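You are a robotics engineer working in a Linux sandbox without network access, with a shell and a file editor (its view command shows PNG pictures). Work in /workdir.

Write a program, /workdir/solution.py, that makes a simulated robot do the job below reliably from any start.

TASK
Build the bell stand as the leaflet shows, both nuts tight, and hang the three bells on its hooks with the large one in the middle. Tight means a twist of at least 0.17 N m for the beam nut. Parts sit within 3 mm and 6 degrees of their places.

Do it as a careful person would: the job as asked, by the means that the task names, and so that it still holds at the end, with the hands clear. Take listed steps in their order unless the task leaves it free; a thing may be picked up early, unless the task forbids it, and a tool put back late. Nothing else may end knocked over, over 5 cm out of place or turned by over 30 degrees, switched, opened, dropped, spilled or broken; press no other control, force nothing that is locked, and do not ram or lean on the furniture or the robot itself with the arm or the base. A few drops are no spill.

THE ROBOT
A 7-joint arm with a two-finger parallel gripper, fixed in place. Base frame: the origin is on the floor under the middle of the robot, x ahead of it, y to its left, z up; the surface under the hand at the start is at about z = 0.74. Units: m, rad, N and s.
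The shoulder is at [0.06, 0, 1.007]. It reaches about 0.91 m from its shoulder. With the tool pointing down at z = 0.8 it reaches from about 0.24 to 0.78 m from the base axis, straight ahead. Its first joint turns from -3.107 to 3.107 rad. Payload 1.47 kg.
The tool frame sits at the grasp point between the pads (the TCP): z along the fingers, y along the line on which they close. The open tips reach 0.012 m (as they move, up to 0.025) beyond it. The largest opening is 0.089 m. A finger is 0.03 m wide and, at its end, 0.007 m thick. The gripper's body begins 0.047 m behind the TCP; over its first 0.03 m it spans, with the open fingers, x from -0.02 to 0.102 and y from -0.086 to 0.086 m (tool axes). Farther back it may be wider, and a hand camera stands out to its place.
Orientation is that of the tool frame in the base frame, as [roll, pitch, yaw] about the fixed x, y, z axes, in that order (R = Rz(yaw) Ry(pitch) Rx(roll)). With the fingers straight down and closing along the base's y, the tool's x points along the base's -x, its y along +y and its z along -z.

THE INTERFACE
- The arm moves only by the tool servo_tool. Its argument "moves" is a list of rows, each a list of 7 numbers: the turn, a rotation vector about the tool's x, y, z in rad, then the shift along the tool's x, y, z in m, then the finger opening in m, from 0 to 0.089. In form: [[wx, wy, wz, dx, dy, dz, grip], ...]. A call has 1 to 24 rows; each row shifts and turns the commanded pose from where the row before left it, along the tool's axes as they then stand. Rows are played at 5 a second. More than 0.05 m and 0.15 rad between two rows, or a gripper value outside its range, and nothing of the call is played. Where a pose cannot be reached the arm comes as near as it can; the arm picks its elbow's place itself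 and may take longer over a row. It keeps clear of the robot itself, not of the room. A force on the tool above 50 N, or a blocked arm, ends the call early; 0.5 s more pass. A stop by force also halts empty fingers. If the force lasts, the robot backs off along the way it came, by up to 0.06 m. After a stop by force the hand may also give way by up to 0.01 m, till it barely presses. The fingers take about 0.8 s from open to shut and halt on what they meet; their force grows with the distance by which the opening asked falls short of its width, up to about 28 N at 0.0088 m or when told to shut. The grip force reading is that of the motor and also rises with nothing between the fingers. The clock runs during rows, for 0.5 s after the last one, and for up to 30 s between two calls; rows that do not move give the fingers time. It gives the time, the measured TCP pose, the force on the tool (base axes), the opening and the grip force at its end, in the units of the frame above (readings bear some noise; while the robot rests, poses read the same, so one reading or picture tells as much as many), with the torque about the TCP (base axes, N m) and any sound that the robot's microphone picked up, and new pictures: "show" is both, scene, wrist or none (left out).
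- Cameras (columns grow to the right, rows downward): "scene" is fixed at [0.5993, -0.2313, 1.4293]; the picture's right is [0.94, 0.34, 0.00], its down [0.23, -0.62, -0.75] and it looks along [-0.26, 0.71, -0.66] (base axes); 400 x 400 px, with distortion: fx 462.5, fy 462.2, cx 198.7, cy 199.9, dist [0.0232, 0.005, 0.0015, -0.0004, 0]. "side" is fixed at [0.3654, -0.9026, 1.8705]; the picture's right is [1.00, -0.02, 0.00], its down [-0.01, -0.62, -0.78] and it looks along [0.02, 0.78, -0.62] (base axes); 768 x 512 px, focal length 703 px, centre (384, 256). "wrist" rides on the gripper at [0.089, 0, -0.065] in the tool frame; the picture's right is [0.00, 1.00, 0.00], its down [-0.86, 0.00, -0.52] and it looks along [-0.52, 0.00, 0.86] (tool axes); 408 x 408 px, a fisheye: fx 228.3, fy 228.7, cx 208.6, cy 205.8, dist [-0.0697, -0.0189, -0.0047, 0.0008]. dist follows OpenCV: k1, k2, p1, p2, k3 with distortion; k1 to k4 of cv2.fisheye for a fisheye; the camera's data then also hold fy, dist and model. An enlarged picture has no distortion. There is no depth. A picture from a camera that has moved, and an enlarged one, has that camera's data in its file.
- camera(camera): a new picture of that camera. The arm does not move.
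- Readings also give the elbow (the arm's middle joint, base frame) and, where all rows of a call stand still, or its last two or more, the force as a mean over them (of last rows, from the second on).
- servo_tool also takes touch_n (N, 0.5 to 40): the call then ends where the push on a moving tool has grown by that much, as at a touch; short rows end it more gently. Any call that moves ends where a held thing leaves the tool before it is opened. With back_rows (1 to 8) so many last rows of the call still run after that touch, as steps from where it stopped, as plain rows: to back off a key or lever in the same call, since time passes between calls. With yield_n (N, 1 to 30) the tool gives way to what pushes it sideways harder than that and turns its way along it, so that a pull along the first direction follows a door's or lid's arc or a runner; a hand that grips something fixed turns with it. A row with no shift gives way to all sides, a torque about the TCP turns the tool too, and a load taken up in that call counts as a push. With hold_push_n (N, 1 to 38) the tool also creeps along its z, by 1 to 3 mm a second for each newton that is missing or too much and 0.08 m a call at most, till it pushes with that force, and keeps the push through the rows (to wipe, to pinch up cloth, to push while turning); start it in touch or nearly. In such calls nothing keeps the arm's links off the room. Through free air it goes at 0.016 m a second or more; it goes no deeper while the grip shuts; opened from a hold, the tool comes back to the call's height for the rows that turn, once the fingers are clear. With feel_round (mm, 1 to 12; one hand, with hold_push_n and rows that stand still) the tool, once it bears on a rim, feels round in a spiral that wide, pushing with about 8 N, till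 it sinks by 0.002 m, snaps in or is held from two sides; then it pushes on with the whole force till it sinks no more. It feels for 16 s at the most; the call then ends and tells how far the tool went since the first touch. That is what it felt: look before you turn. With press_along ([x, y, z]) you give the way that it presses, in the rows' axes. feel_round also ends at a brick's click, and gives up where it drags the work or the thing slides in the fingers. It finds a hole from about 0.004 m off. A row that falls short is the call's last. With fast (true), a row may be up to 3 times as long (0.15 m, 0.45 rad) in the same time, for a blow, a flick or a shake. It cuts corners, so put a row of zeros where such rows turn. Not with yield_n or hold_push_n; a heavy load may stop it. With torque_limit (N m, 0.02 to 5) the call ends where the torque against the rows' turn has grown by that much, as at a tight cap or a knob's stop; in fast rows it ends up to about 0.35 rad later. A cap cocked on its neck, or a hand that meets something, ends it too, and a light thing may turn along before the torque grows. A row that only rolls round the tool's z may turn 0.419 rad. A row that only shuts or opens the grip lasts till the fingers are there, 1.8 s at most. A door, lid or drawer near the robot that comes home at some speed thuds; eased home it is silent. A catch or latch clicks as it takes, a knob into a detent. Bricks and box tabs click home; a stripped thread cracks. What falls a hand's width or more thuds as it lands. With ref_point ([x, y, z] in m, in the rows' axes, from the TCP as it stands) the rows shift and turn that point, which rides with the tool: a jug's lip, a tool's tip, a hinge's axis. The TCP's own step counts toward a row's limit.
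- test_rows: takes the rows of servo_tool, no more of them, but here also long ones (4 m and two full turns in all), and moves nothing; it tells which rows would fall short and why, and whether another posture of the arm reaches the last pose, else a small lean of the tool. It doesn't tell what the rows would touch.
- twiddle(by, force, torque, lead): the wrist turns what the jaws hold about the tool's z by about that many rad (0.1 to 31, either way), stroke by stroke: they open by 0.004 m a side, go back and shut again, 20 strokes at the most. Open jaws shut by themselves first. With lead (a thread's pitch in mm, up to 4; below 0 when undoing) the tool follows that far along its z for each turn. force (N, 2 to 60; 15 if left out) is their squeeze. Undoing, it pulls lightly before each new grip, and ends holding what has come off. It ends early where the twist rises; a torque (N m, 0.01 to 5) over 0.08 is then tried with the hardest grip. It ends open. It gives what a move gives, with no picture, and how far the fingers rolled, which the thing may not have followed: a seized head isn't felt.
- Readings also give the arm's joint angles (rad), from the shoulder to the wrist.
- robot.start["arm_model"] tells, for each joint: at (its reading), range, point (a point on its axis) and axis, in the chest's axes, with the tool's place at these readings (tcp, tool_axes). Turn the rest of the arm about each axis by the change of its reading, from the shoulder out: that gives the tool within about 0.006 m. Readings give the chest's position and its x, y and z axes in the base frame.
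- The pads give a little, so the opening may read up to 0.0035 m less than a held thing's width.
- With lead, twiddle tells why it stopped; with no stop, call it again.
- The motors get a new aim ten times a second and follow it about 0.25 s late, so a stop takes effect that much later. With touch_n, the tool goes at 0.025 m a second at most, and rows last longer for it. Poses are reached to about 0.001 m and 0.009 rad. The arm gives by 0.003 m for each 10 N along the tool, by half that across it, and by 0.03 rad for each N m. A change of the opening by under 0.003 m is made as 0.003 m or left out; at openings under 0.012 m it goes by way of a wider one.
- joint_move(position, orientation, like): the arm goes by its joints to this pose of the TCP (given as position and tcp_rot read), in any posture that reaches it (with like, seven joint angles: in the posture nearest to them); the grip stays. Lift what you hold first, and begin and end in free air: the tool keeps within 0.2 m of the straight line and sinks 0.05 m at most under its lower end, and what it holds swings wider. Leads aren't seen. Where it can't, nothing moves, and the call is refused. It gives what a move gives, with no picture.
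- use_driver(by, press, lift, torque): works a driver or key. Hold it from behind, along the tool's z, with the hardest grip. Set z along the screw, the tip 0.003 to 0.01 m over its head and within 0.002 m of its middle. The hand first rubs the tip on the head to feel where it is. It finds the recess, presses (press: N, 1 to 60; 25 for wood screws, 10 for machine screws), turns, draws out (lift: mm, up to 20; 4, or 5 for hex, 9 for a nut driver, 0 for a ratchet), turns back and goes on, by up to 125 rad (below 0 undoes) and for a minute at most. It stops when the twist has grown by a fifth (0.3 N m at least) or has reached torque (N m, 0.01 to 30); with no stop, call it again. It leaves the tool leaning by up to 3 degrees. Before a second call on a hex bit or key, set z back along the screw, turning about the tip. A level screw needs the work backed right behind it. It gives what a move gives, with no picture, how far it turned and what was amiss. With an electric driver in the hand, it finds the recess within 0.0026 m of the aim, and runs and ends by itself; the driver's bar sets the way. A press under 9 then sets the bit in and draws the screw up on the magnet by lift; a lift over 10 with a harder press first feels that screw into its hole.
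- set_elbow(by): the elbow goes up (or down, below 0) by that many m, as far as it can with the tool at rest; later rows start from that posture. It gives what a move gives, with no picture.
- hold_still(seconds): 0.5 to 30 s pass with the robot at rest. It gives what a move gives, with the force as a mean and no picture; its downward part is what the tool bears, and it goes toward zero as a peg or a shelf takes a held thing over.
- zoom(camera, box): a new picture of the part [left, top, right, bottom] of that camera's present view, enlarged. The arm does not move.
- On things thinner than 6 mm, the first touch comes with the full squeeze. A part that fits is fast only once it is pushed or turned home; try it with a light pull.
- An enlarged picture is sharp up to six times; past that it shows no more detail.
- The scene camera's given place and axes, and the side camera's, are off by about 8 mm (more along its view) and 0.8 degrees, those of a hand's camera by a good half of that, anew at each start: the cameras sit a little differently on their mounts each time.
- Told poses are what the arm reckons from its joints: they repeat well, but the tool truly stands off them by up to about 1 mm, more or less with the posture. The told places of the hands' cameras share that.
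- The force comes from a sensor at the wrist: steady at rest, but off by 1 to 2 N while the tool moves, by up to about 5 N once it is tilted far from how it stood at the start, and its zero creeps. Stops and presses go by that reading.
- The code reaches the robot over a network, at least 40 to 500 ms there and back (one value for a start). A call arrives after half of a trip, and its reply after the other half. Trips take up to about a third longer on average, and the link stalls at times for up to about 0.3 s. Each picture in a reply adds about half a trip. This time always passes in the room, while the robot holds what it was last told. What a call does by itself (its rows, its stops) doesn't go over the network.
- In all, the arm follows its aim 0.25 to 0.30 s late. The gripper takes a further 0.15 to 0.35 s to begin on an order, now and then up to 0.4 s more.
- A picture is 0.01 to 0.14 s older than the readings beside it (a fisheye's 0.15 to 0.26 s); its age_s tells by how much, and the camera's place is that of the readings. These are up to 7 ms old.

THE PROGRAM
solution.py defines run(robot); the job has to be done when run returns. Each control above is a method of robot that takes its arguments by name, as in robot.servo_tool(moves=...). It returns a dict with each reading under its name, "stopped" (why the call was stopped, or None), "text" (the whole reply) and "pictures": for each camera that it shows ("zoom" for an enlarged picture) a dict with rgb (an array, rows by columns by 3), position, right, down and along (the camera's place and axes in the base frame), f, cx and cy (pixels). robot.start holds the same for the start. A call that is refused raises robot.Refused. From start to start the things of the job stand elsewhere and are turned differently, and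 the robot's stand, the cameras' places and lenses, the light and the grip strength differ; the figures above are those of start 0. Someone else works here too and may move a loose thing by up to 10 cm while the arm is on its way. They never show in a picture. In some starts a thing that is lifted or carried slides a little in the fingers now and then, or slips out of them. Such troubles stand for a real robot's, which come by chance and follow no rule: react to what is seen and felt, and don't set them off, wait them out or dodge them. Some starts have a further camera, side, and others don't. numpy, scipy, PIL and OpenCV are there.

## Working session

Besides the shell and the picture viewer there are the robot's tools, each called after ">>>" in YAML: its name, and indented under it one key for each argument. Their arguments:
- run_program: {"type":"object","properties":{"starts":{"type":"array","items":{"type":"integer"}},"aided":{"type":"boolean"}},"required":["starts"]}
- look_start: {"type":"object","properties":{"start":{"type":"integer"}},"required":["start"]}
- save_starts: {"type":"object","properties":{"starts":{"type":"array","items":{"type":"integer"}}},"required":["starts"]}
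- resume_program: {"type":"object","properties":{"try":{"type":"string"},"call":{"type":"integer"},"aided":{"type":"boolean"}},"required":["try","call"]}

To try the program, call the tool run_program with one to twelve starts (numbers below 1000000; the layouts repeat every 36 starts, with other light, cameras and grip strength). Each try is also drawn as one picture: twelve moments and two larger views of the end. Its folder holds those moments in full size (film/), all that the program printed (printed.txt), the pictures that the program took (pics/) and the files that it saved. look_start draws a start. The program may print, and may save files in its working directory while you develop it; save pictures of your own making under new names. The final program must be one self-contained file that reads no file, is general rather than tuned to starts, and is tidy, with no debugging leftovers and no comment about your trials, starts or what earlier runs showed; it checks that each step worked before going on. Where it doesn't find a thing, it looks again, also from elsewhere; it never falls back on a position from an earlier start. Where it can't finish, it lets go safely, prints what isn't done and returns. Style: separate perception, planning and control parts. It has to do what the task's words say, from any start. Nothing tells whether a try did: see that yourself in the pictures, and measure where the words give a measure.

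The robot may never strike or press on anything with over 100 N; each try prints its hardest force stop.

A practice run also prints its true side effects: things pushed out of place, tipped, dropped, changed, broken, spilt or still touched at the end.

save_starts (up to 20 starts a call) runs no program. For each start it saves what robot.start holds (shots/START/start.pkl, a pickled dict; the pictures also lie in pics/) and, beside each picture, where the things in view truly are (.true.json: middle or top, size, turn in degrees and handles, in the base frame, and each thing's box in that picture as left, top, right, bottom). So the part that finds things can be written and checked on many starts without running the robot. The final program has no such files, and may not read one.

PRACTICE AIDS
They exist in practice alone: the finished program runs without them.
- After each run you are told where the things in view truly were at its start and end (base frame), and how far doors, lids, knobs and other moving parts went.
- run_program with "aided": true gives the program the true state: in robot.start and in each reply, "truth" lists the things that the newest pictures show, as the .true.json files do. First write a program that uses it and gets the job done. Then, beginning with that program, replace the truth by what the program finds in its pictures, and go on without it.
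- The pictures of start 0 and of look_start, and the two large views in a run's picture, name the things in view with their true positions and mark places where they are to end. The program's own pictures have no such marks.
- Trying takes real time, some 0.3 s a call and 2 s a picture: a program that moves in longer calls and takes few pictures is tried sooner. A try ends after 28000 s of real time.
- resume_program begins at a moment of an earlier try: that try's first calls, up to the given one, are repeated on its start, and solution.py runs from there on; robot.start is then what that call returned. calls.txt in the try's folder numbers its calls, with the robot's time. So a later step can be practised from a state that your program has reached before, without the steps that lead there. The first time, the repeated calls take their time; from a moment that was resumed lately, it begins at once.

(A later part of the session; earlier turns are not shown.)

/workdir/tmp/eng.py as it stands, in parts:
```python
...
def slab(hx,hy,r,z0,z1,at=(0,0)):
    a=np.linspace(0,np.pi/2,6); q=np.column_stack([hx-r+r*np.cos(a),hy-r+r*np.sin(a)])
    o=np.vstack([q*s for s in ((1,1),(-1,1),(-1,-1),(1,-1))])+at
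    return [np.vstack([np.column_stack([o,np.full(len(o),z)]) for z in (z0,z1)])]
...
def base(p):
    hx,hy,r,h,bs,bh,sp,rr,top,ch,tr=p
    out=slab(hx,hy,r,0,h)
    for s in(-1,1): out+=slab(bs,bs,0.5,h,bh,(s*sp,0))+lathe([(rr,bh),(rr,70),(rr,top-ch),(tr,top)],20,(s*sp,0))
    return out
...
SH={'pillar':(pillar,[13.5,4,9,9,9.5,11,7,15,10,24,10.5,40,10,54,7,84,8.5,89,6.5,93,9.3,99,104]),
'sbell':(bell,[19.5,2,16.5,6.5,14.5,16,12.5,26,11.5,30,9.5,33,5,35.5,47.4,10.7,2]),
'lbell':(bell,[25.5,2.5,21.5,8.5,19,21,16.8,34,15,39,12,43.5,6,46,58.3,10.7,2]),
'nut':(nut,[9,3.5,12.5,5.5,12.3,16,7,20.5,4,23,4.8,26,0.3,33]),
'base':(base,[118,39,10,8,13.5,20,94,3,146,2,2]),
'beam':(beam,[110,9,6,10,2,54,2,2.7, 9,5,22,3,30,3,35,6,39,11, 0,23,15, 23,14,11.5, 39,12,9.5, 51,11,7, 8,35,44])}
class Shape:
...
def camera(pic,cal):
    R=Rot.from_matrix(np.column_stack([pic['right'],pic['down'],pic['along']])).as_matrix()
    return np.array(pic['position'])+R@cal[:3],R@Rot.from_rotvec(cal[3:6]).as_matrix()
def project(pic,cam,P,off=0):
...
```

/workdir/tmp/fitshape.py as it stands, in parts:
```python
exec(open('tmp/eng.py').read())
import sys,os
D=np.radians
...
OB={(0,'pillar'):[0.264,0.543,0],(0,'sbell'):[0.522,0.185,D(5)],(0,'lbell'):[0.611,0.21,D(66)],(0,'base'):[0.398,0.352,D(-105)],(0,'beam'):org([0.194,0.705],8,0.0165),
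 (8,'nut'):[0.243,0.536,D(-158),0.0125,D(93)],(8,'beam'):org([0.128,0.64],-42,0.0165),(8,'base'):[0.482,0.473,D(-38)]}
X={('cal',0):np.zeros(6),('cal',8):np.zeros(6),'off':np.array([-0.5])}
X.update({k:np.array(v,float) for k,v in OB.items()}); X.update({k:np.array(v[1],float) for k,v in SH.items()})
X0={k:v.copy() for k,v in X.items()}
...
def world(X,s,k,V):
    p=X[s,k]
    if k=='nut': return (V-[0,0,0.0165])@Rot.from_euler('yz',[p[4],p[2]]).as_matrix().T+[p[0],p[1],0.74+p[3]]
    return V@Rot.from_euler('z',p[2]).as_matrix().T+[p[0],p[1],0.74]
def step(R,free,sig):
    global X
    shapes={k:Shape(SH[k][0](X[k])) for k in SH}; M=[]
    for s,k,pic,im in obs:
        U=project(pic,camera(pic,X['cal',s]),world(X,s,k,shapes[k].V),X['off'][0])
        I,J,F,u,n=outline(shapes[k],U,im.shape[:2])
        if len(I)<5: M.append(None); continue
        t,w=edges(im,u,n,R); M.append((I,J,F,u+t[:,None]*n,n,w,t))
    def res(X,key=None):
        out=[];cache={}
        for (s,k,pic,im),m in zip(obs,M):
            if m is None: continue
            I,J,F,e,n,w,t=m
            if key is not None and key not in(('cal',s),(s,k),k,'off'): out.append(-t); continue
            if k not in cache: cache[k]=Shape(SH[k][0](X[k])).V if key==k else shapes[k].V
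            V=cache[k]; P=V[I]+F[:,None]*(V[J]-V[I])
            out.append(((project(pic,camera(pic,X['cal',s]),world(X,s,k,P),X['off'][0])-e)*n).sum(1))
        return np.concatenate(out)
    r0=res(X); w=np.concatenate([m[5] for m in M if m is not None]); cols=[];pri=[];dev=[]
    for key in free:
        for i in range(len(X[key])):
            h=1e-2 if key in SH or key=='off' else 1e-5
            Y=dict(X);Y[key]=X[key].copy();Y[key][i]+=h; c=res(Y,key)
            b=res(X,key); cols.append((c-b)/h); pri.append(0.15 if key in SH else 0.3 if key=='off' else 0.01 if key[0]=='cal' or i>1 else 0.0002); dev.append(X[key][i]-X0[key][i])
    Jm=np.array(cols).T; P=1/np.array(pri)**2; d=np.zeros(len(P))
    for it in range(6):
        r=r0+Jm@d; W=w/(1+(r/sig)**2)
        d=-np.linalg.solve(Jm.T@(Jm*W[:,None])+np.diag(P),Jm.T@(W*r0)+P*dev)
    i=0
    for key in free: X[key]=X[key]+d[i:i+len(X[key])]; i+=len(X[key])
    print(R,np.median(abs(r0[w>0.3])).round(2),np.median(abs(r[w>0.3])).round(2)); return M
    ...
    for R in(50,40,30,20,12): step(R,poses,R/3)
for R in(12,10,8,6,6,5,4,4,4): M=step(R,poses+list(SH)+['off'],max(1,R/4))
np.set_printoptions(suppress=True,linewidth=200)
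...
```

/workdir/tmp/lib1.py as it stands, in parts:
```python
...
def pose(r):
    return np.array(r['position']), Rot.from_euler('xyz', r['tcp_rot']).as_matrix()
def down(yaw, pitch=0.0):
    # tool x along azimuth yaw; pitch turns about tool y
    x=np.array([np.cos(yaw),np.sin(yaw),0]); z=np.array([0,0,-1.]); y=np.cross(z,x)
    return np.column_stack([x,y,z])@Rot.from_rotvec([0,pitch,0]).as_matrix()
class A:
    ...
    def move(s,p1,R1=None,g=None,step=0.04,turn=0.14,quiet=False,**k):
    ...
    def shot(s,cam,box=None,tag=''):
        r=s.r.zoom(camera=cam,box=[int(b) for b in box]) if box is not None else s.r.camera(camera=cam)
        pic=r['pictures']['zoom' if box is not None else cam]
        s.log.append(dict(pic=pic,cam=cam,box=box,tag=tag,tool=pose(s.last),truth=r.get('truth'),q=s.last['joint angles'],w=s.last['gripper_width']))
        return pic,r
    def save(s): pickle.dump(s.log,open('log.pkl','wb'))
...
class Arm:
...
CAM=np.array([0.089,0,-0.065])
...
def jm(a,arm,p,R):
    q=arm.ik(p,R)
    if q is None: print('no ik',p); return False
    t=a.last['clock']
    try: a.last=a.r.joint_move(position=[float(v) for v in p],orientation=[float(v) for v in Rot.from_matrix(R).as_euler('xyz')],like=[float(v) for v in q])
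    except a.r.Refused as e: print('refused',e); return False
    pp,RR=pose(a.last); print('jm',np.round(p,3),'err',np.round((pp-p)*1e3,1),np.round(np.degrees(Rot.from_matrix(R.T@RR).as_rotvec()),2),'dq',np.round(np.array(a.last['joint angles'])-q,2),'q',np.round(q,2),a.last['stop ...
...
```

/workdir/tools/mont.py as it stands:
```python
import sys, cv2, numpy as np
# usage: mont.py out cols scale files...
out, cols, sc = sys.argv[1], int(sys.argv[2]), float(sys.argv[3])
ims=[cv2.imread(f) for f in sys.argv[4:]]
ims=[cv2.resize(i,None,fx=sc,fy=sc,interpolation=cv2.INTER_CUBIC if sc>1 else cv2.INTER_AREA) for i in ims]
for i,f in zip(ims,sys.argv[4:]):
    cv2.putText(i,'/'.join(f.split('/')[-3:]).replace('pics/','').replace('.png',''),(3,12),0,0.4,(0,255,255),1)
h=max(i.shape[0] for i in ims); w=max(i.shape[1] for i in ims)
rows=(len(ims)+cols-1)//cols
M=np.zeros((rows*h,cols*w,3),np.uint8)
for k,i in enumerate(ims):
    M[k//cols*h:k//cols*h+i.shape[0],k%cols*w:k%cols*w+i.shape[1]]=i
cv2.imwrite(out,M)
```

View /workdir/tmp/a.png

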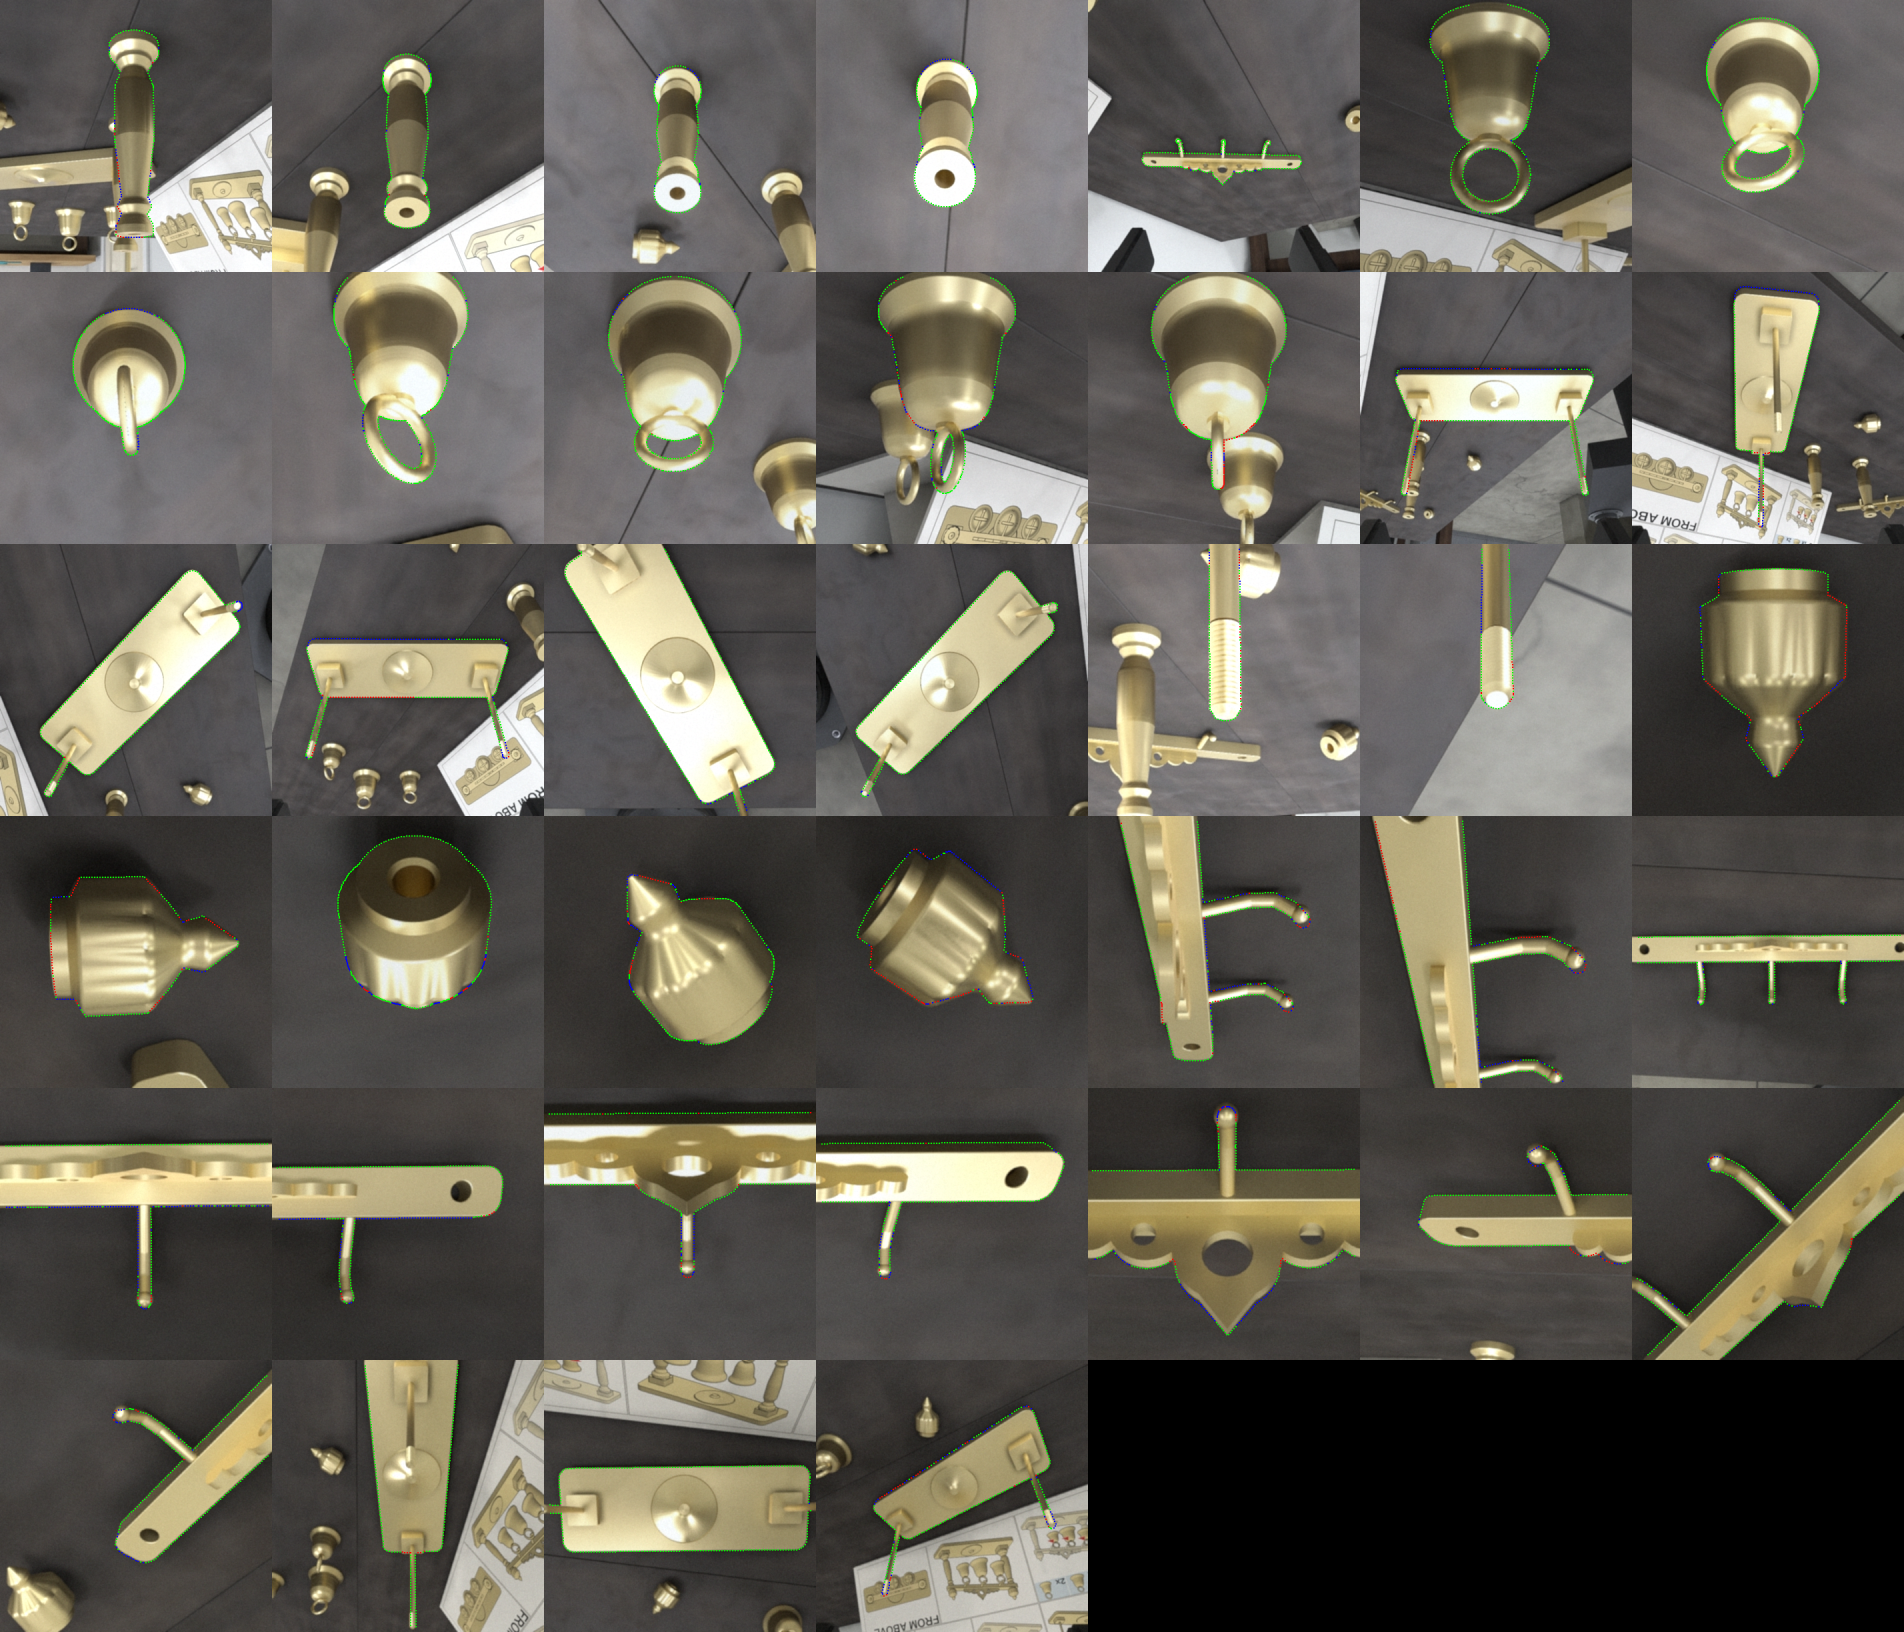

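```bash
cd /workdir; python3 - <<'EOF'
s=open('tmp/fitshape.py').read()
s=s.replace("np.zeros(6),('cal',8):np.zeros(6)","np.zeros(7),('cal',8):np.zeros(7)").replace("0.15 if key in SH","0.6 if key in SH")
s=s.replace("for R in(12,10,8,6,6,5,4,4,4)","for R in(12,10,8,8,8,6,6,6,5,5,4,4,4)").replace("[118,39,10,8","[118,39,10,10")
s=s.replace("ims=[]\n","""for (s,k,pic,im),m in zip(obs,M):
    if m is None: continue
    I,J,F,e,n,w,t=m; ok=(w>0.3)&(abs(t)<3); A=np.column_stack([n,np.ones(len(n))])[ok]; z=np.linalg.norm(pic['position']-[*X[s,k][:2],0.77])
    print(s,k,(np.linalg.lstsq(A,t[ok])[0]*z/pic['f']*1e3).round(2),end='; ')
ims=[]
""")
open('tmp/fitshape.py','w').write(s)
s=open('tmp/eng.py').read()
s=s.replace("R@Rot.from_rotvec(cal[3:6]).as_matrix()","R@Rot.from_rotvec(cal[3:6]).as_matrix()@np.diag([1+cal[6],1+cal[6],1])").replace("[118,39,10,8,","[118,39,10,10,")
open('tmp/eng.py','w').write(s)
EOF
rm -f tmp/X.pkl; python3 tmp/fitshape.py | tail -20
```

```text
4 0.32 0.32
4 0.33 0.33
('cal', 0) [1.64, 7.96, -1.54, -2.6, 2.05, 4.48, -9.33]
('cal', 8) [0.21, 0.59, 12.75, 5.5, -6.17, -1.27, -4.39]
off [-0.32]
(0, 'pillar') [264.65, 543.58, -1.05]
(0, 'sbell') [522.17, 185.37, 86.52]
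(0, 'lbell') [611.29, 210.33, 1148.56]
(0, 'base') [397.76, 352.0, -1840.89]
(0, 'beam') [191.46, 721.22, 142.46]
(8, 'nut') [242.93, 535.81, -2750.99, 11.74, 1615.05]
(8, 'beam') [139.54, 652.17, -730.01]
(8, 'base') [482.8, 473.31, -658.02]
pillar [13.43, 5.07, 9.0, 9.0, 9.48, 11.08, 6.64, 15.05, 10.33, 24.07, 10.39, 40.03, 10.29, 53.9, 6.66, 84.46, 8.83, 89.73, 6.4, 93.24, 9.49, 99.53, 103.76]
sbell [19.91, 2.64, 15.95, 6.39, 14.74, 16.17, 13.05, 26.25, 11.52, 30.74, 10.26, 32.35, 4.99, 35.48, 46.92, 10.87, 1.99]
lbell [25.86, 2.88, 21.16, 8.44, 19.16, 21.15, 17.05, 34.07, 14.84, 40.72, 13.02, 42.83, 5.94, 45.87, 57.48, 10.79, 1.99]
nut [8.97, 2.98, 12.34, 5.17, 12.14, 16.85, 8.95, 19.98, 4.23, 23.59, 4.75, 27.86, 0.48, 33.69]
base [117.85, 39.07, 10.25, 11.42, 14.76, 21.51, 94.99, 2.87, 145.69, 1.5, 1.89]
beam [108.96, 8.85, 6.02, 9.41, 2.12, 54.57, 2.07, 2.57, 9.32, 6.21, 22.84, 2.71, 30.67, 2.55, 35.37, 5.47, 38.14, 7.69, 0.0, 20.77, 14.75, 21.87, 12.79, 10.72, 37.76, 11.95, 8.51, 49.56, 11.33, 6.58, 6.97, 34.05, 43.33]
0 pillar [ 0.07  0.12 -0.05]; 0 pillar [-0.05 -0.    0.01]; 0 pillar [ 0.08 -0.13 -0.07]; 0 pillar [ 0.05  0.28 -0.04]; 0 beam [0.19 0.   0.09]; 0 sbell [-0.   -0.06 -0.01]; 0 sbell [-0.03 -0.04  0.01]; 0 sbell [-0.05  0.11 -0.06]; 0 sbell [ 0.03  0.09 -0.03]; 0 lbell [ 0.02 -0.01 -0.02]; 0 lbell [-0.06  0.05 -0.01]; 0 lbell [0.07 0.05 0.03]; 0 base [ 0.1   0.44 -0.35]; 0 base [-0.02  1.3  -0.25]; 0 base [-0.34  0.07  0.03]; 0 base [ 0.19  0.74 -0.27]; 0 base [-0.1  -0.24 -0.04]; 0 base [-0.16 -0.02  0.02]; 0 base [ 0.08 -0.1   0.08]; 0 base [ 0.    0.   -0.01]; 8 nut [0.17 0.01 0.02]; 8 nut [ 0.01 -0.05  0.04]; 8 nut [ 0.   -0.03 -0.03]; 8 nut [ 0.04 -0.   -0.  ]; 8 nut [-0.06  0.28 -0.02]; 8 beam [-0.07  0.01 -0.01]; 8 beam [-0.11  0.01  0.02]; 8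 beam [ 0.03 -0.05 -0.18]; 8 beam [ 0.13 -0.1  -0.18]; 8 beam [ 0.21 -0.11 -0.18]; 8 beam [-0.12 -0.03 -0.02]; 8 beam [-0.01 -0.07 -0.03]; 8 beam [-0.03 -0.05  0.03]; 8 beam [0.15 0.   0.04]; 8 beam [-0.    0.01  0.02]; 8 beam [-0.04 -0.08  0.02]; 8 base [0.07 0.03 0.06]; 8 base [ 0.04  0.06 -0.04]; 8 base [ 0.02  0.69 -0.38]; 
```

```bash
cd /workdir; python3 - <<'EOF'
s=open('tmp/fitshape.py').read()
s=s.replace("X.update({k:np.array(v,float) for k,v in OB.items()})","X.update({k:np.array(v+[0.0]*(len(v)==3),float) for k,v in OB.items()})")
s=s.replace("+[p[0],p[1],0.74]","+[p[0],p[1],0.74+p[3]]")
s=s.replace("pri.append(0.6 if key in SH","pri.append(0.001 if (key,i) in FIX else 0.6 if key in SH")
s=s.replace("def step(","FIX={('beam',0),('beam',5),('base',0),('base',1),('base',6),('base',8),('pillar',22)}\ndef step(")
s=s.replace("or i>1 else 0.0002","or i>1 else 0.0005")
open('tmp/fitshape.py','w').write(s)
s=open('tmp/eng.py').read()
s=s.replace("out=slab(hx,hy,r,0,h)\n    for s in(-1,1): out+=slab(bs","out=slab(hx,hy,r,h-0.01,h)\n    for s in(-1,1): out+=slab(bs").replace("[110,9,6,10,2,54,","[110,9,6,10,2,55,").replace("13.5,20,94,","13.5,20,95,")
s=s.replace("9,5,22,3,30,3,35,6,39,11, 0,23,15, 23,14,11.5, 39,12,9.5, 51,11,7, 8,35,44","9,6,23,3,31,3,35.5,6,39,9, 0,21,15, 22,13,11, 38,12,8.5, 50,11,7, 7,34.5,44")
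open('tmp/eng.py','w').write(s)
EOF
grep -n "'pillar':" tmp/eng.py; rm -f tmp/X.pkl; python3 tmp/fitshape.py | tail -19
```

```text
44:SH={'pillar':(pillar,[13.5,4,9,9,9.5,11,7,15,10,24,10.5,40,10,54,7,84,8.5,89,6.5,93,9.3,99,104]),
4 0.3 0.3
('cal', 0) [1.66, 8.17, -3.38, -1.96, 1.67, 4.35, -3.84]
('cal', 8) [0.32, 0.82, 10.98, 5.53, -7.24, -0.11, -2.56]
off [-0.5]
(0, 'pillar') [264.66, 543.6, -0.72, -0.06]
(0, 'sbell') [522.19, 185.39, 86.13, -0.47]
(0, 'lbell') [611.3, 210.34, 1148.69, -0.39]
(0, 'base') [397.74, 352.0, -1840.46, -0.25]
(0, 'beam') [191.28, 721.26, 142.98, -0.09]
(8, 'nut') [243.14, 535.93, -2754.92, 11.61, 1612.3]
(8, 'beam') [139.68, 652.28, -731.55, -0.46]
(8, 'base') [482.63, 473.31, -659.11, 0.23]
pillar [13.49, 4.92, 9.0, 9.01, 9.49, 11.0, 6.75, 15.06, 10.37, 24.03, 10.42, 39.97, 10.32, 53.92, 6.69, 84.49, 8.86, 89.87, 6.39, 93.3, 9.51, 99.62, 104.0]
sbell [19.97, 2.99, 16.02, 6.44, 14.85, 16.25, 13.18, 26.3, 11.61, 31.03, 10.27, 32.76, 5.0, 35.5, 47.37, 10.93, 1.99]
lbell [25.96, 3.09, 21.29, 8.47, 19.23, 21.27, 17.18, 34.14, 14.93, 41.01, 13.06, 43.2, 6.05, 46.13, 57.88, 10.86, 2.0]
nut [8.99, 3.0, 12.48, 5.32, 12.27, 17.09, 8.91, 20.36, 4.32, 23.88, 4.76, 28.27, 0.51, 34.03]
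base [118.0, 39.0, 10.09, 11.81, 14.41, 21.07, 95.0, 2.88, 146.0, 1.52, 1.81]
beam [110.0, 8.91, 6.28, 9.65, 2.11, 55.0, 2.09, 2.62, 9.13, 6.5, 23.16, 2.9, 31.05, 2.78, 35.71, 5.73, 38.47, 7.88, 0.0, 20.95, 14.99, 22.01, 12.88, 11.01, 38.0, 12.5, 8.31, 49.72, 11.55, 6.66, 7.19, 34.3, 43.87]
0 pillar [ 0.05  0.04 -0.02]; 0 pillar [-0.07 -0.01  0.01]; 0 pillar [ 0.06 -0.13 -0.08]; 0 pillar [ 0.04  0.27 -0.05]; 0 beam [ 0.07  0.01 -0.04]; 0 sbell [ 0.01 -0.02 -0.01]; 0 sbell [-0.03 -0.04  0.01]; 0 sbell [-0.05  0.09 -0.06]; 0 sbell [ 0.03  0.1  -0.04]; 0 lbell [ 0.02 -0.01 -0.02]; 0 lbell [-0.05  0.1  -0.02]; 0 lbell [0.06 0.05 0.03]; 0 base [ 0.17  0.   -0.09]; 0 base [0.05 0.62 0.05]; 0 base [-0.33  0.14  0.03]; 0 base [ 0.2   0.42 -0.07]; 0 base [-0.15 -0.28 -0.04]; 0 base [-0.1   0.04  0.01]; 0 base [ 0.07 -0.16  0.1 ]; 0 base [-0.03 -0.02 -0.01]; 8 nut [ 0.18 -0.07  0.02]; 8 nut [ 0.05 -0.06  0.03]; 8 nut [-0.01 -0.03 -0.03]; 8 nut [ 0.02 -0.01  0.  ]; 8 nut [-0.05  0.23 -0.03]; 8 beam [-0.05  0.02 -0.  ]; 8 beam [-0.1  -0.02  0.04]; 8 beam [ 0.08 -0.03 -0.16]; 8 beam [ 0.1  -0.15 -0.17]; 8 beam [ 0.16 -0.14 -0.18]; 8 beam [-0.11  0.01 -0.03]; 8 beam [-0.02 -0.01 -0.04]; 8 beam [-0.02  0.01 -0.  ]; 8 beam [0.06 0.02 0.02]; 8 beam [-0.01  0.    0.01]; 8 beam [-0.04 -0.08  0.01]; 8 base [0.13 0.45 0.11]; 8 base [0.05 0.04 0.06]; 8 base [-0.04 -0.14  0.09]; 
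```

```bash
cd /workdir
cat tmp/lib1.py > solution.py; cat >> solution.py <<'EOF'
def run(robot):
    a=A(robot); arm=Arm(robot.start); D=np.radians
    p,R=pose(robot.start); a.move([p[0],p[1],1.09],quiet=True)
    for az in (80,50,20,-10):
        R=down(D(az),D(-20)); c=np.array([0.06+0.52*np.cos(D(az)),0.52*np.sin(D(az)),1.17])
        import io,contextlib
        with contextlib.redirect_stdout(io.StringIO()): ok=jm(a,arm,c-R@CAM,R)
        if ok: a.shot('wrist',None,'survey')
        else: print('fail',az)
    a.save()
EOF
```

```text
(no output)
```

>>> run_program:
  starts: [1,5,11,12,15,16]
  aided: true

```text
start 1: the program ran to its end; ended at 10 s after 9 calls; force stops 0; side effects: none; picture: runs/007_start1/film.png
truly, at the start (base frame, m): bell stand base middle [0.445, 0.173, 0.813], turned 86.0 degrees; hook beam middle [0.619, 0.503, 0.762], turned 163.0 degrees; brass pillar middle [0.692, 0.377, 0.792], turned -6.0 degrees; brass pillar middle [0.42, 0.557, 0.792], turned 134.0 degrees; small bell middle [0.374, -0.013, 0.77], turned -167.0 degrees; large bell middle [0.59, -0.251, 0.775], turned -84.0 degrees; small bell middle [0.458, -0.081, 0.77], turned 26.0 degrees; beam nut middle [0.36, 0.174, 0.752], turned 141.0 degrees; beam nut middle [0.373, 0.459, 0.752], turned -168.0 degrees
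truly, at the end (base frame, m): bell stand base middle [0.445, 0.173, 0.813], turned 86.0 degrees; hook beam middle [0.619, 0.503, 0.762], turned 163.0 degrees; brass pillar middle [0.692, 0.377, 0.792], turned -6.0 degrees; brass pillar middle [0.42, 0.557, 0.792], turned 134.0 degrees; small bell middle [0.374, -0.013, 0.77], turned -167.0 degrees; large bell middle [0.59, -0.251, 0.775], turned -84.0 degrees; small bell middle [0.458, -0.081, 0.77], turned 26.0 degrees; beam nut middle [0.36, 0.174, 0.752], turned 141.0 degrees; beam nut middle [0.373, 0.459, 0.752], turned -168.0 degrees; bell stand leaflet middle [0.649, 0.108, 0.873], turned -91.0 degrees

start 5: the program ran to its end; ended at 12 s after 9 calls; force stops 0; side effects: none; picture: runs/007_start5/film.png
truly, at the start (base frame, m): bell stand base middle [0.345, 0.527, 0.813], turned -40.0 degrees; hook beam middle [0.115, 0.759, 0.762], turned 87.0 degrees; brass pillar middle [0.178, 0.605, 0.792], turned 170.0 degrees; brass pillar middle [0.213, 0.659, 0.792], turned 132.0 degrees; small bell middle [0.423, 0.241, 0.77], turned 32.0 degrees; large bell middle [0.508, 0.351, 0.775], turned -56.0 degrees; small bell middle [0.326, 0.357, 0.77], turned 140.0 degrees; beam nut middle [0.287, 0.417, 0.752], turned 114.0 degrees; beam nut middle [0.026, 0.652, 0.752], turned -112.0 degrees
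truly, at the end (base frame, m): bell stand base middle [0.345, 0.527, 0.813], turned -40.0 degrees; hook beam middle [0.115, 0.759, 0.762], turned 87.0 degrees; brass pillar middle [0.178, 0.605, 0.792], turned 170.0 degrees; brass pillar middle [0.213, 0.659, 0.792], turned 132.0 degrees; small bell middle [0.423, 0.241, 0.77], turned 32.0 degrees; large bell middle [0.508, 0.351, 0.775], turned -56.0 degrees; small bell middle [0.326, 0.357, 0.77], turned 140.0 degrees; beam nut middle [0.287, 0.417, 0.752], turned 114.0 degrees; beam nut middle [0.026, 0.652, 0.752], turned -112.0 degrees

start 11: the program ran to its end; ended at 11 s after 9 calls; force stops 0; side effects: none; picture: runs/007_start11/film.png
truly, at the start (base frame, m): bell stand base middle [0.367, 0.467, 0.813], turned -133.0 degrees; hook beam middle [0.209, 0.79, 0.762], turned -34.0 degrees; brass pillar middle [0.138, 0.694, 0.792], turned -172.0 degrees; brass pillar middle [0.334, 0.598, 0.792], turned 140.0 degrees; small bell middle [0.505, 0.24, 0.77], turned -151.0 degrees; large bell middle [0.575, 0.322, 0.775], turned 95.0 degrees; small bell middle [0.419, 0.348, 0.77], turned 33.0 degrees; beam nut middle [0.257, 0.626, 0.752], turned 4.0 degrees; beam nut middle [0.326, 0.794, 0.752], turned -26.0 degrees
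truly, at the end (base frame, m): bell stand base middle [0.367, 0.467, 0.813], turned -133.0 degrees; hook beam middle [0.209, 0.79, 0.762], turned -34.0 degrees; brass pillar middle [0.138, 0.694, 0.792], turned -172.0 degrees; brass pillar middle [0.334, 0.598, 0.792], turned 140.0 degrees; small bell middle [0.505, 0.24, 0.77], turned -151.0 degrees; large bell middle [0.575, 0.322, 0.775], turned 95.0 degrees; small bell middle [0.419, 0.348, 0.77], turned 33.0 degrees; beam nut middle [0.257, 0.626, 0.752], turned 4.0 degrees; beam nut middle [0.326, 0.794, 0.752], turned -26.0 degrees

start 12: the program ran to its end; ended at 11 s after 9 calls; force stops 0; side effects: none; picture: runs/007_start12/film.png
truly, at the start (base frame, m): bell stand base middle [0.507, 0.186, 0.813], turned 166.0 degrees; hook beam middle [0.666, 0.586, 0.762], turned -122.0 degrees; brass pillar middle [0.434, 0.574, 0.792], turned 125.0 degrees; brass pillar middle [0.376, 0.338, 0.792], turned 159.0 degrees; small bell middle [0.507, 0.042, 0.77], turned 57.0 degrees; large bell middle [0.465, -0.07, 0.775], turned -128.0 degrees; small bell middle [0.581, -0.063, 0.77], turned -15.0 degrees; beam nut middle [0.601, 0.296, 0.752], turned -107.0 degrees; beam nut middle [0.398, 0.442, 0.752], turned -64.0 degrees; bell stand leaflet middle [0.744, 0.11, 0.873], turned -90.0 degrees
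truly, at the end (base frame, m): bell stand base middle [0.507, 0.186, 0.813], turned 166.0 degrees; hook beam middle [0.666, 0.586, 0.762], turned -122.0 degrees; brass pillar middle [0.434, 0.574, 0.792], turned 125.0 degrees; brass pillar middle [0.376, 0.338, 0.792], turned 159.0 degrees; small bell middle [0.507, 0.042, 0.77], turned 57.0 degrees; large bell middle [0.465, -0.07, 0.775], turned -128.0 degrees; small bell middle [0.581, -0.063, 0.77], turned -15.0 degrees; beam nut middle [0.601, 0.296, 0.752], turned -107.0 degrees; beam nut middle [0.398, 0.442, 0.752], turned -64.0 degrees

start 15: the program ran to its end; ended at 14 s after 9 calls; force stops 0; side effects: none; picture: runs/007_start15/film.png
truly, at the start (base frame, m): bell stand base middle [0.251, 0.391, 0.813], turned -171.0 degrees; hook beam middle [0.192, 0.792, 0.762], turned 124.0 degrees; brass pillar middle [0.02, 0.578, 0.792], turned -129.0 degrees; brass pillar middle [0.05, 0.465, 0.792], turned 42.0 degrees; small bell middle [0.16, 0.516, 0.77], turned -91.0 degrees; large bell middle [0.37, 0.266, 0.775], turned -114.0 degrees; small bell middle [0.436, 0.316, 0.77], turned 156.0 degrees; beam nut middle [0.201, 0.647, 0.752], turned -14.0 degrees; beam nut middle [0.083, 0.542, 0.752], turned -23.0 degrees; bell stand leaflet middle [0.454, 0.529, 0.873], turned -45.0 degrees
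truly, at the end (base frame, m): bell stand base middle [0.251, 0.391, 0.813], turned -171.0 degrees; hook beam middle [0.192, 0.792, 0.762], turned 124.0 degrees; brass pillar middle [0.02, 0.578, 0.792], turned -129.0 degrees; brass pillar middle [0.05, 0.465, 0.792], turned 42.0 degrees; small bell middle [0.16, 0.516, 0.77], turned -91.0 degrees; large bell middle [0.37, 0.266, 0.775], turned -114.0 degrees; small bell middle [0.436, 0.316, 0.77], turned 156.0 degrees; beam nut middle [0.201, 0.647, 0.752], turned -14.0 degrees; beam nut middle [0.083, 0.542, 0.752], turned -23.0 degrees

start 16: the program ran to its end; ended at 13 s after 9 calls; force stops 0; side effects: none; picture: runs/007_start16/film.png
truly, at the start (base frame, m): bell stand base middle [0.459, 0.272, 0.813], turned 87.0 degrees; hook beam middle [0.59, 0.568, 0.762], turned 99.0 degrees; brass pillar middle [0.373, 0.626, 0.792], turned -20.0 degrees; brass pillar middle [0.376, 0.428, 0.792], turned -130.0 degrees; small bell middle [0.458, 0.036, 0.77], turned 8.0 degrees; large bell middle [0.36, -0.004, 0.775], turned 86.0 degrees; small bell middle [0.328, 0.171, 0.77], turned 108.0 degrees; beam nut middle [0.6, 0.339, 0.752], turned -30.0 degrees; beam nut middle [0.294, 0.467, 0.752], turned -65.0 degrees; bell stand leaflet middle [0.635, 0.07, 0.873], turned -87.0 degrees
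truly, at the end (base frame, m): bell stand base middle [0.459, 0.272, 0.813], turned 87.0 degrees; hook beam middle [0.59, 0.568, 0.762], turned 99.0 degrees; brass pillar middle [0.373, 0.626, 0.792], turned -20.0 degrees; brass pillar middle [0.376, 0.428, 0.792], turned -130.0 degrees; small bell middle [0.458, 0.036, 0.77], turned 8.0 degrees; large bell middle [0.36, -0.004, 0.775], turned 86.0 degrees; small bell middle [0.328, 0.171, 0.77], turned 108.0 degrees; beam nut middle [0.6, 0.339, 0.752], turned -30.0 degrees; beam nut middle [0.294, 0.467, 0.752], turned -65.0 degrees; bell stand leaflet middle [0.635, 0.07, 0.873], turned -87.0 degrees
```

```bash
cd /workdir; python3 tools/mont.py tmp/a.png 6 0.75 $(for r in $(ls -d runs/* | tail -6); do ls $r/pics/*wrist.png | tail -4; done)
```

```text
(no output)
```

View /workdir/tmp/a.png

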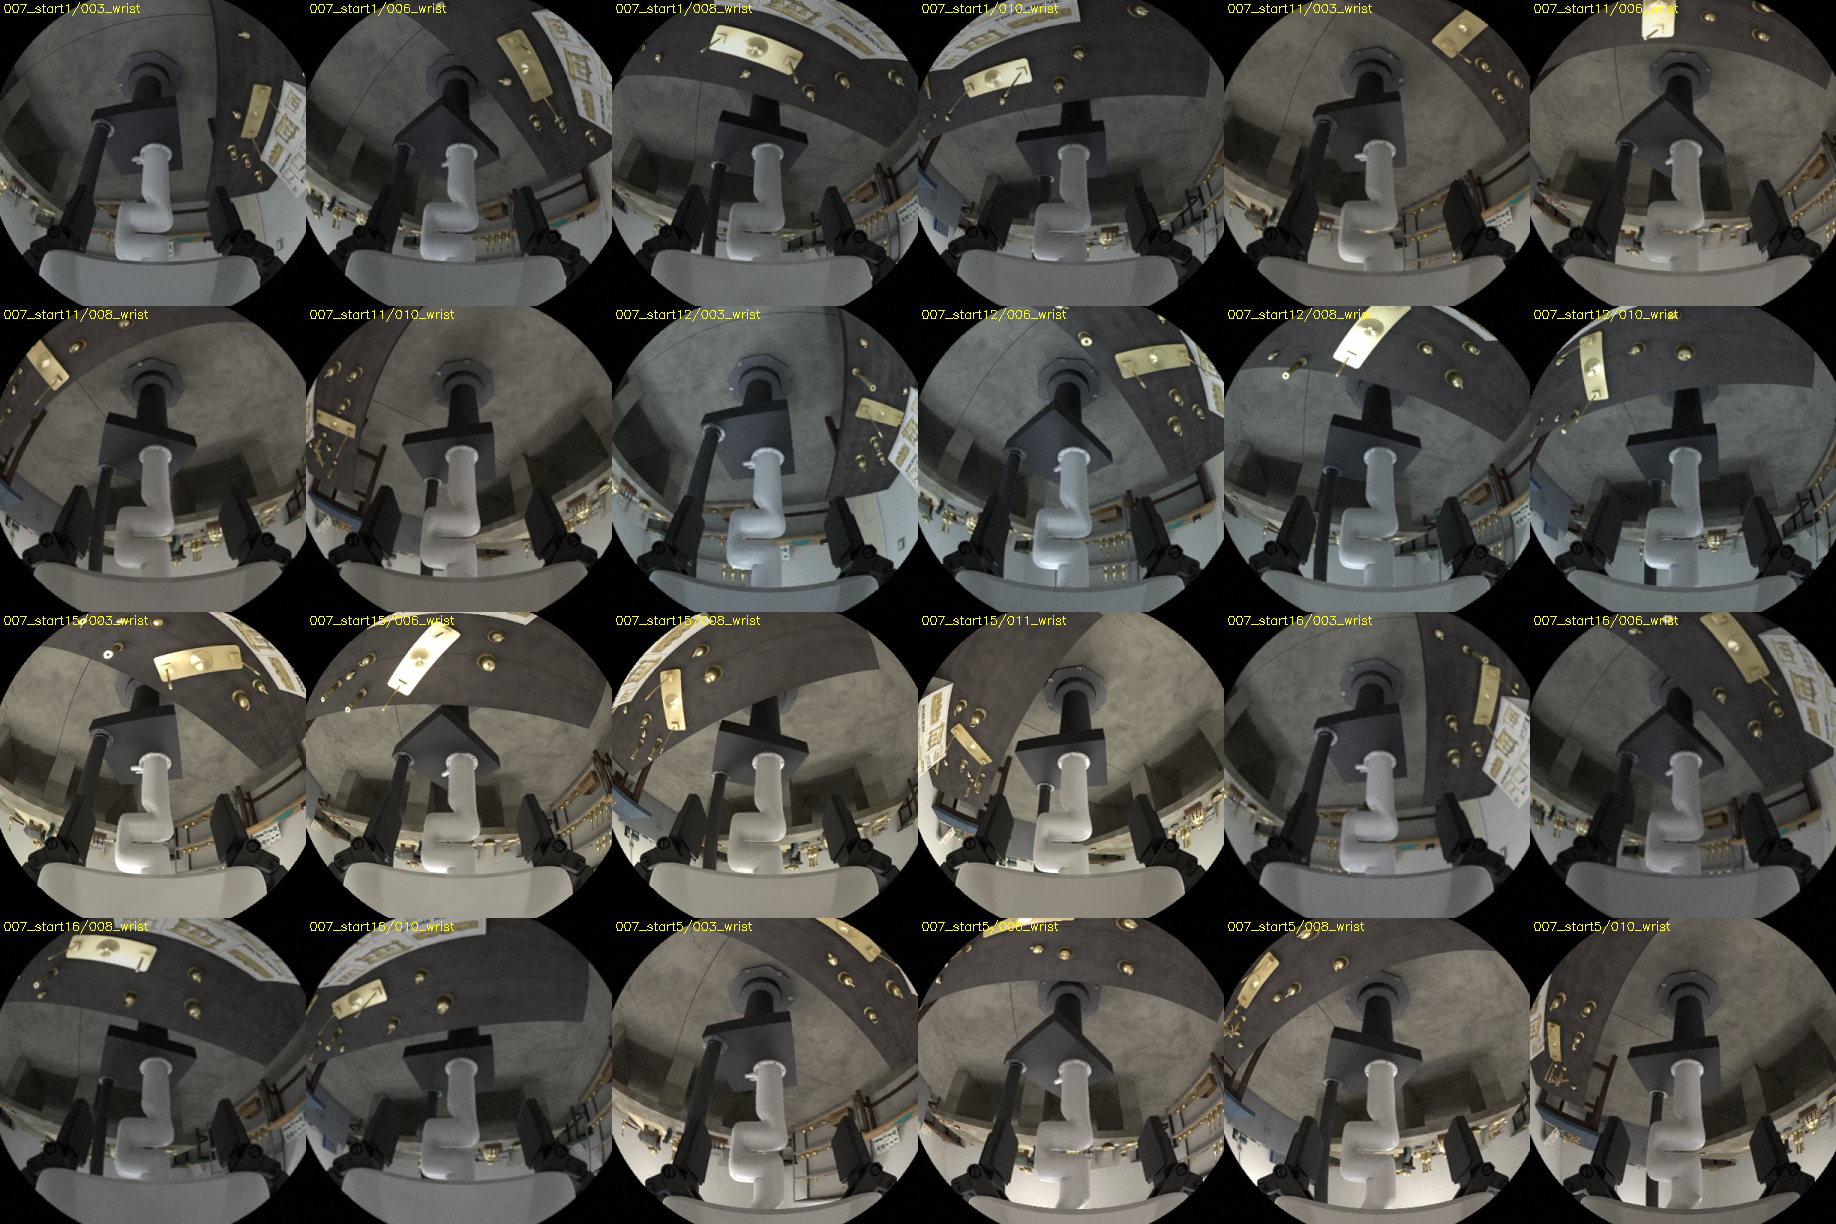

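```bash
cd /workdir; sed -i 's/R=down(D(az),D(-20)); c=np.array(\[0.06+0.52\*np.cos(D(az)),0.52\*np.sin(D(az)),1.17\])/R=down(D(az),D(28)); c=np.array([0.06+0.52*np.cos(D(az)),0.52*np.sin(D(az)),1.18])/' solution.py; tail -8 solution.py | head -3
```

```text
    p,R=pose(robot.start); a.move([p[0],p[1],1.09],quiet=True)
    for az in (80,50,20,-10):
        R=down(D(az),D(28)); c=np.array([0.06+0.52*np.cos(D(az)),0.52*np.sin(D(az)),1.18])
```

>>> run_program:
  starts: [1,5,11,12,15]
  aided: true

```text
start 1: the program ran to its end; ended at 11 s after 9 calls; force stops 0; side effects: none; picture: runs/008_start1/film.png
truly, at the start (base frame, m): bell stand base middle [0.445, 0.173, 0.813], turned 86.0 degrees; hook beam middle [0.619, 0.503, 0.762], turned 163.0 degrees; brass pillar middle [0.692, 0.377, 0.792], turned -6.0 degrees; brass pillar middle [0.42, 0.557, 0.792], turned 134.0 degrees; small bell middle [0.374, -0.013, 0.77], turned -167.0 degrees; large bell middle [0.59, -0.251, 0.775], turned -84.0 degrees; small bell middle [0.458, -0.081, 0.77], turned 26.0 degrees; beam nut middle [0.36, 0.174, 0.752], turned 141.0 degrees; beam nut middle [0.373, 0.459, 0.752], turned -168.0 degrees
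truly, at the end (base frame, m): bell stand base middle [0.445, 0.173, 0.813], turned 86.0 degrees; hook beam middle [0.619, 0.503, 0.762], turned 163.0 degrees; brass pillar middle [0.692, 0.377, 0.792], turned -6.0 degrees; brass pillar middle [0.42, 0.557, 0.792], turned 134.0 degrees; small bell middle [0.374, -0.013, 0.77], turned -167.0 degrees; large bell middle [0.59, -0.251, 0.775], turned -84.0 degrees; small bell middle [0.458, -0.081, 0.77], turned 26.0 degrees; beam nut middle [0.36, 0.174, 0.752], turned 141.0 degrees; beam nut middle [0.373, 0.459, 0.752], turned -168.0 degrees; bell stand leaflet middle [0.649, 0.108, 0.873], turned -91.0 degrees

start 5: the program ran to its end; ended at 13 s after 9 calls; force stops 0; side effects: none; picture: runs/008_start5/film.png
truly, at the start (base frame, m): bell stand base middle [0.345, 0.527, 0.813], turned -40.0 degrees; hook beam middle [0.115, 0.759, 0.762], turned 87.0 degrees; brass pillar middle [0.178, 0.605, 0.792], turned 170.0 degrees; brass pillar middle [0.213, 0.659, 0.792], turned 132.0 degrees; small bell middle [0.423, 0.241, 0.77], turned 32.0 degrees; large bell middle [0.508, 0.351, 0.775], turned -56.0 degrees; small bell middle [0.326, 0.357, 0.77], turned 140.0 degrees; beam nut middle [0.287, 0.417, 0.752], turned 114.0 degrees; beam nut middle [0.026, 0.652, 0.752], turned -112.0 degrees
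truly, at the end (base frame, m): bell stand base middle [0.345, 0.527, 0.813], turned -40.0 degrees; hook beam middle [0.115, 0.759, 0.762], turned 87.0 degrees; brass pillar middle [0.178, 0.605, 0.792], turned 170.0 degrees; brass pillar middle [0.213, 0.659, 0.792], turned 132.0 degrees; small bell middle [0.423, 0.241, 0.77], turned 32.0 degrees; large bell middle [0.508, 0.351, 0.775], turned -56.0 degrees; small bell middle [0.326, 0.357, 0.77], turned 140.0 degrees; beam nut middle [0.287, 0.417, 0.752], turned 114.0 degrees; beam nut middle [0.026, 0.652, 0.752], turned -112.0 degrees

start 11: the program ran to its end; ended at 12 s after 9 calls; force stops 0; side effects: none; picture: runs/008_start11/film.png
truly, at the start (base frame, m): bell stand base middle [0.367, 0.467, 0.813], turned -133.0 degrees; hook beam middle [0.209, 0.79, 0.762], turned -34.0 degrees; brass pillar middle [0.138, 0.694, 0.792], turned -172.0 degrees; brass pillar middle [0.334, 0.598, 0.792], turned 140.0 degrees; small bell middle [0.505, 0.24, 0.77], turned -151.0 degrees; large bell middle [0.575, 0.322, 0.775], turned 95.0 degrees; small bell middle [0.419, 0.348, 0.77], turned 33.0 degrees; beam nut middle [0.257, 0.626, 0.752], turned 4.0 degrees; beam nut middle [0.326, 0.794, 0.752], turned -26.0 degrees
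truly, at the end (base frame, m): bell stand base middle [0.367, 0.467, 0.813], turned -133.0 degrees; hook beam middle [0.209, 0.79, 0.762], turned -34.0 degrees; brass pillar middle [0.138, 0.694, 0.792], turned -172.0 degrees; brass pillar middle [0.334, 0.598, 0.792], turned 140.0 degrees; small bell middle [0.505, 0.24, 0.77], turned -151.0 degrees; large bell middle [0.575, 0.322, 0.775], turned 95.0 degrees; small bell middle [0.419, 0.348, 0.77], turned 33.0 degrees; beam nut middle [0.257, 0.626, 0.752], turned 4.0 degrees; beam nut middle [0.326, 0.794, 0.752], turned -26.0 degrees

start 12: the program ran to its end; ended at 10 s after 9 calls; force stops 0; side effects: none; picture: runs/008_start12/film.png
truly, at the start (base frame, m): bell stand base middle [0.507, 0.186, 0.813], turned 166.0 degrees; hook beam middle [0.666, 0.586, 0.762], turned -122.0 degrees; brass pillar middle [0.434, 0.574, 0.792], turned 125.0 degrees; brass pillar middle [0.376, 0.338, 0.792], turned 159.0 degrees; small bell middle [0.507, 0.042, 0.77], turned 57.0 degrees; large bell middle [0.465, -0.07, 0.775], turned -128.0 degrees; small bell middle [0.581, -0.063, 0.77], turned -15.0 degrees; beam nut middle [0.601, 0.296, 0.752], turned -107.0 degrees; beam nut middle [0.398, 0.442, 0.752], turned -64.0 degrees; bell stand leaflet middle [0.744, 0.11, 0.873], turned -90.0 degrees
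truly, at the end (base frame, m): bell stand base middle [0.507, 0.186, 0.813], turned 166.0 degrees; hook beam middle [0.666, 0.586, 0.762], turned -122.0 degrees; brass pillar middle [0.434, 0.574, 0.792], turned 125.0 degrees; brass pillar middle [0.376, 0.338, 0.792], turned 159.0 degrees; small bell middle [0.507, 0.042, 0.77], turned 57.0 degrees; large bell middle [0.465, -0.07, 0.775], turned -128.0 degrees; small bell middle [0.581, -0.063, 0.77], turned -15.0 degrees; beam nut middle [0.601, 0.296, 0.752], turned -107.0 degrees; beam nut middle [0.398, 0.442, 0.752], turned -64.0 degrees; bell stand leaflet middle [0.744, 0.11, 0.873], turned -90.0 degrees

start 15: the program ran to its end; ended at 14 s after 9 calls; force stops 0; side effects: none; picture: runs/008_start15/film.png
truly, at the start (base frame, m): bell stand base middle [0.251, 0.391, 0.813], turned -171.0 degrees; hook beam middle [0.192, 0.792, 0.762], turned 124.0 degrees; brass pillar middle [0.02, 0.578, 0.792], turned -129.0 degrees; brass pillar middle [0.05, 0.465, 0.792], turned 42.0 degrees; small bell middle [0.16, 0.516, 0.77], turned -91.0 degrees; large bell middle [0.37, 0.266, 0.775], turned -114.0 degrees; small bell middle [0.436, 0.316, 0.77], turned 156.0 degrees; beam nut middle [0.201, 0.647, 0.752], turned -14.0 degrees; beam nut middle [0.083, 0.542, 0.752], turned -23.0 degrees; bell stand leaflet middle [0.454, 0.529, 0.873], turned -45.0 degrees
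truly, at the end (base frame, m): bell stand base middle [0.251, 0.391, 0.813], turned -171.0 degrees; hook beam middle [0.192, 0.792, 0.762], turned 124.0 degrees; brass pillar middle [0.02, 0.578, 0.792], turned -129.0 degrees; brass pillar middle [0.05, 0.465, 0.792], turned 42.0 degrees; small bell middle [0.16, 0.516, 0.77], turned -91.0 degrees; large bell middle [0.37, 0.266, 0.775], turned -114.0 degrees; small bell middle [0.436, 0.316, 0.77], turned 156.0 degrees; beam nut middle [0.201, 0.647, 0.752], turned -14.0 degrees; beam nut middle [0.083, 0.542, 0.752], turned -23.0 degrees
truly, parts that move: light switch rocker turns from -7 (shut) to 7 (open) degrees: 7 at the start, 7 to 7 on the way, 7 at the end
```

```bash
cd /workdir; python3 tools/mont.py tmp/a.png 5 0.8 $(for k in 4 3 2 1; do for r in $(ls -d runs/* | tail -5); do ls $r/pics/*wrist.png | tail -$k | head -1; done; done)
```

```text
(no output)
```

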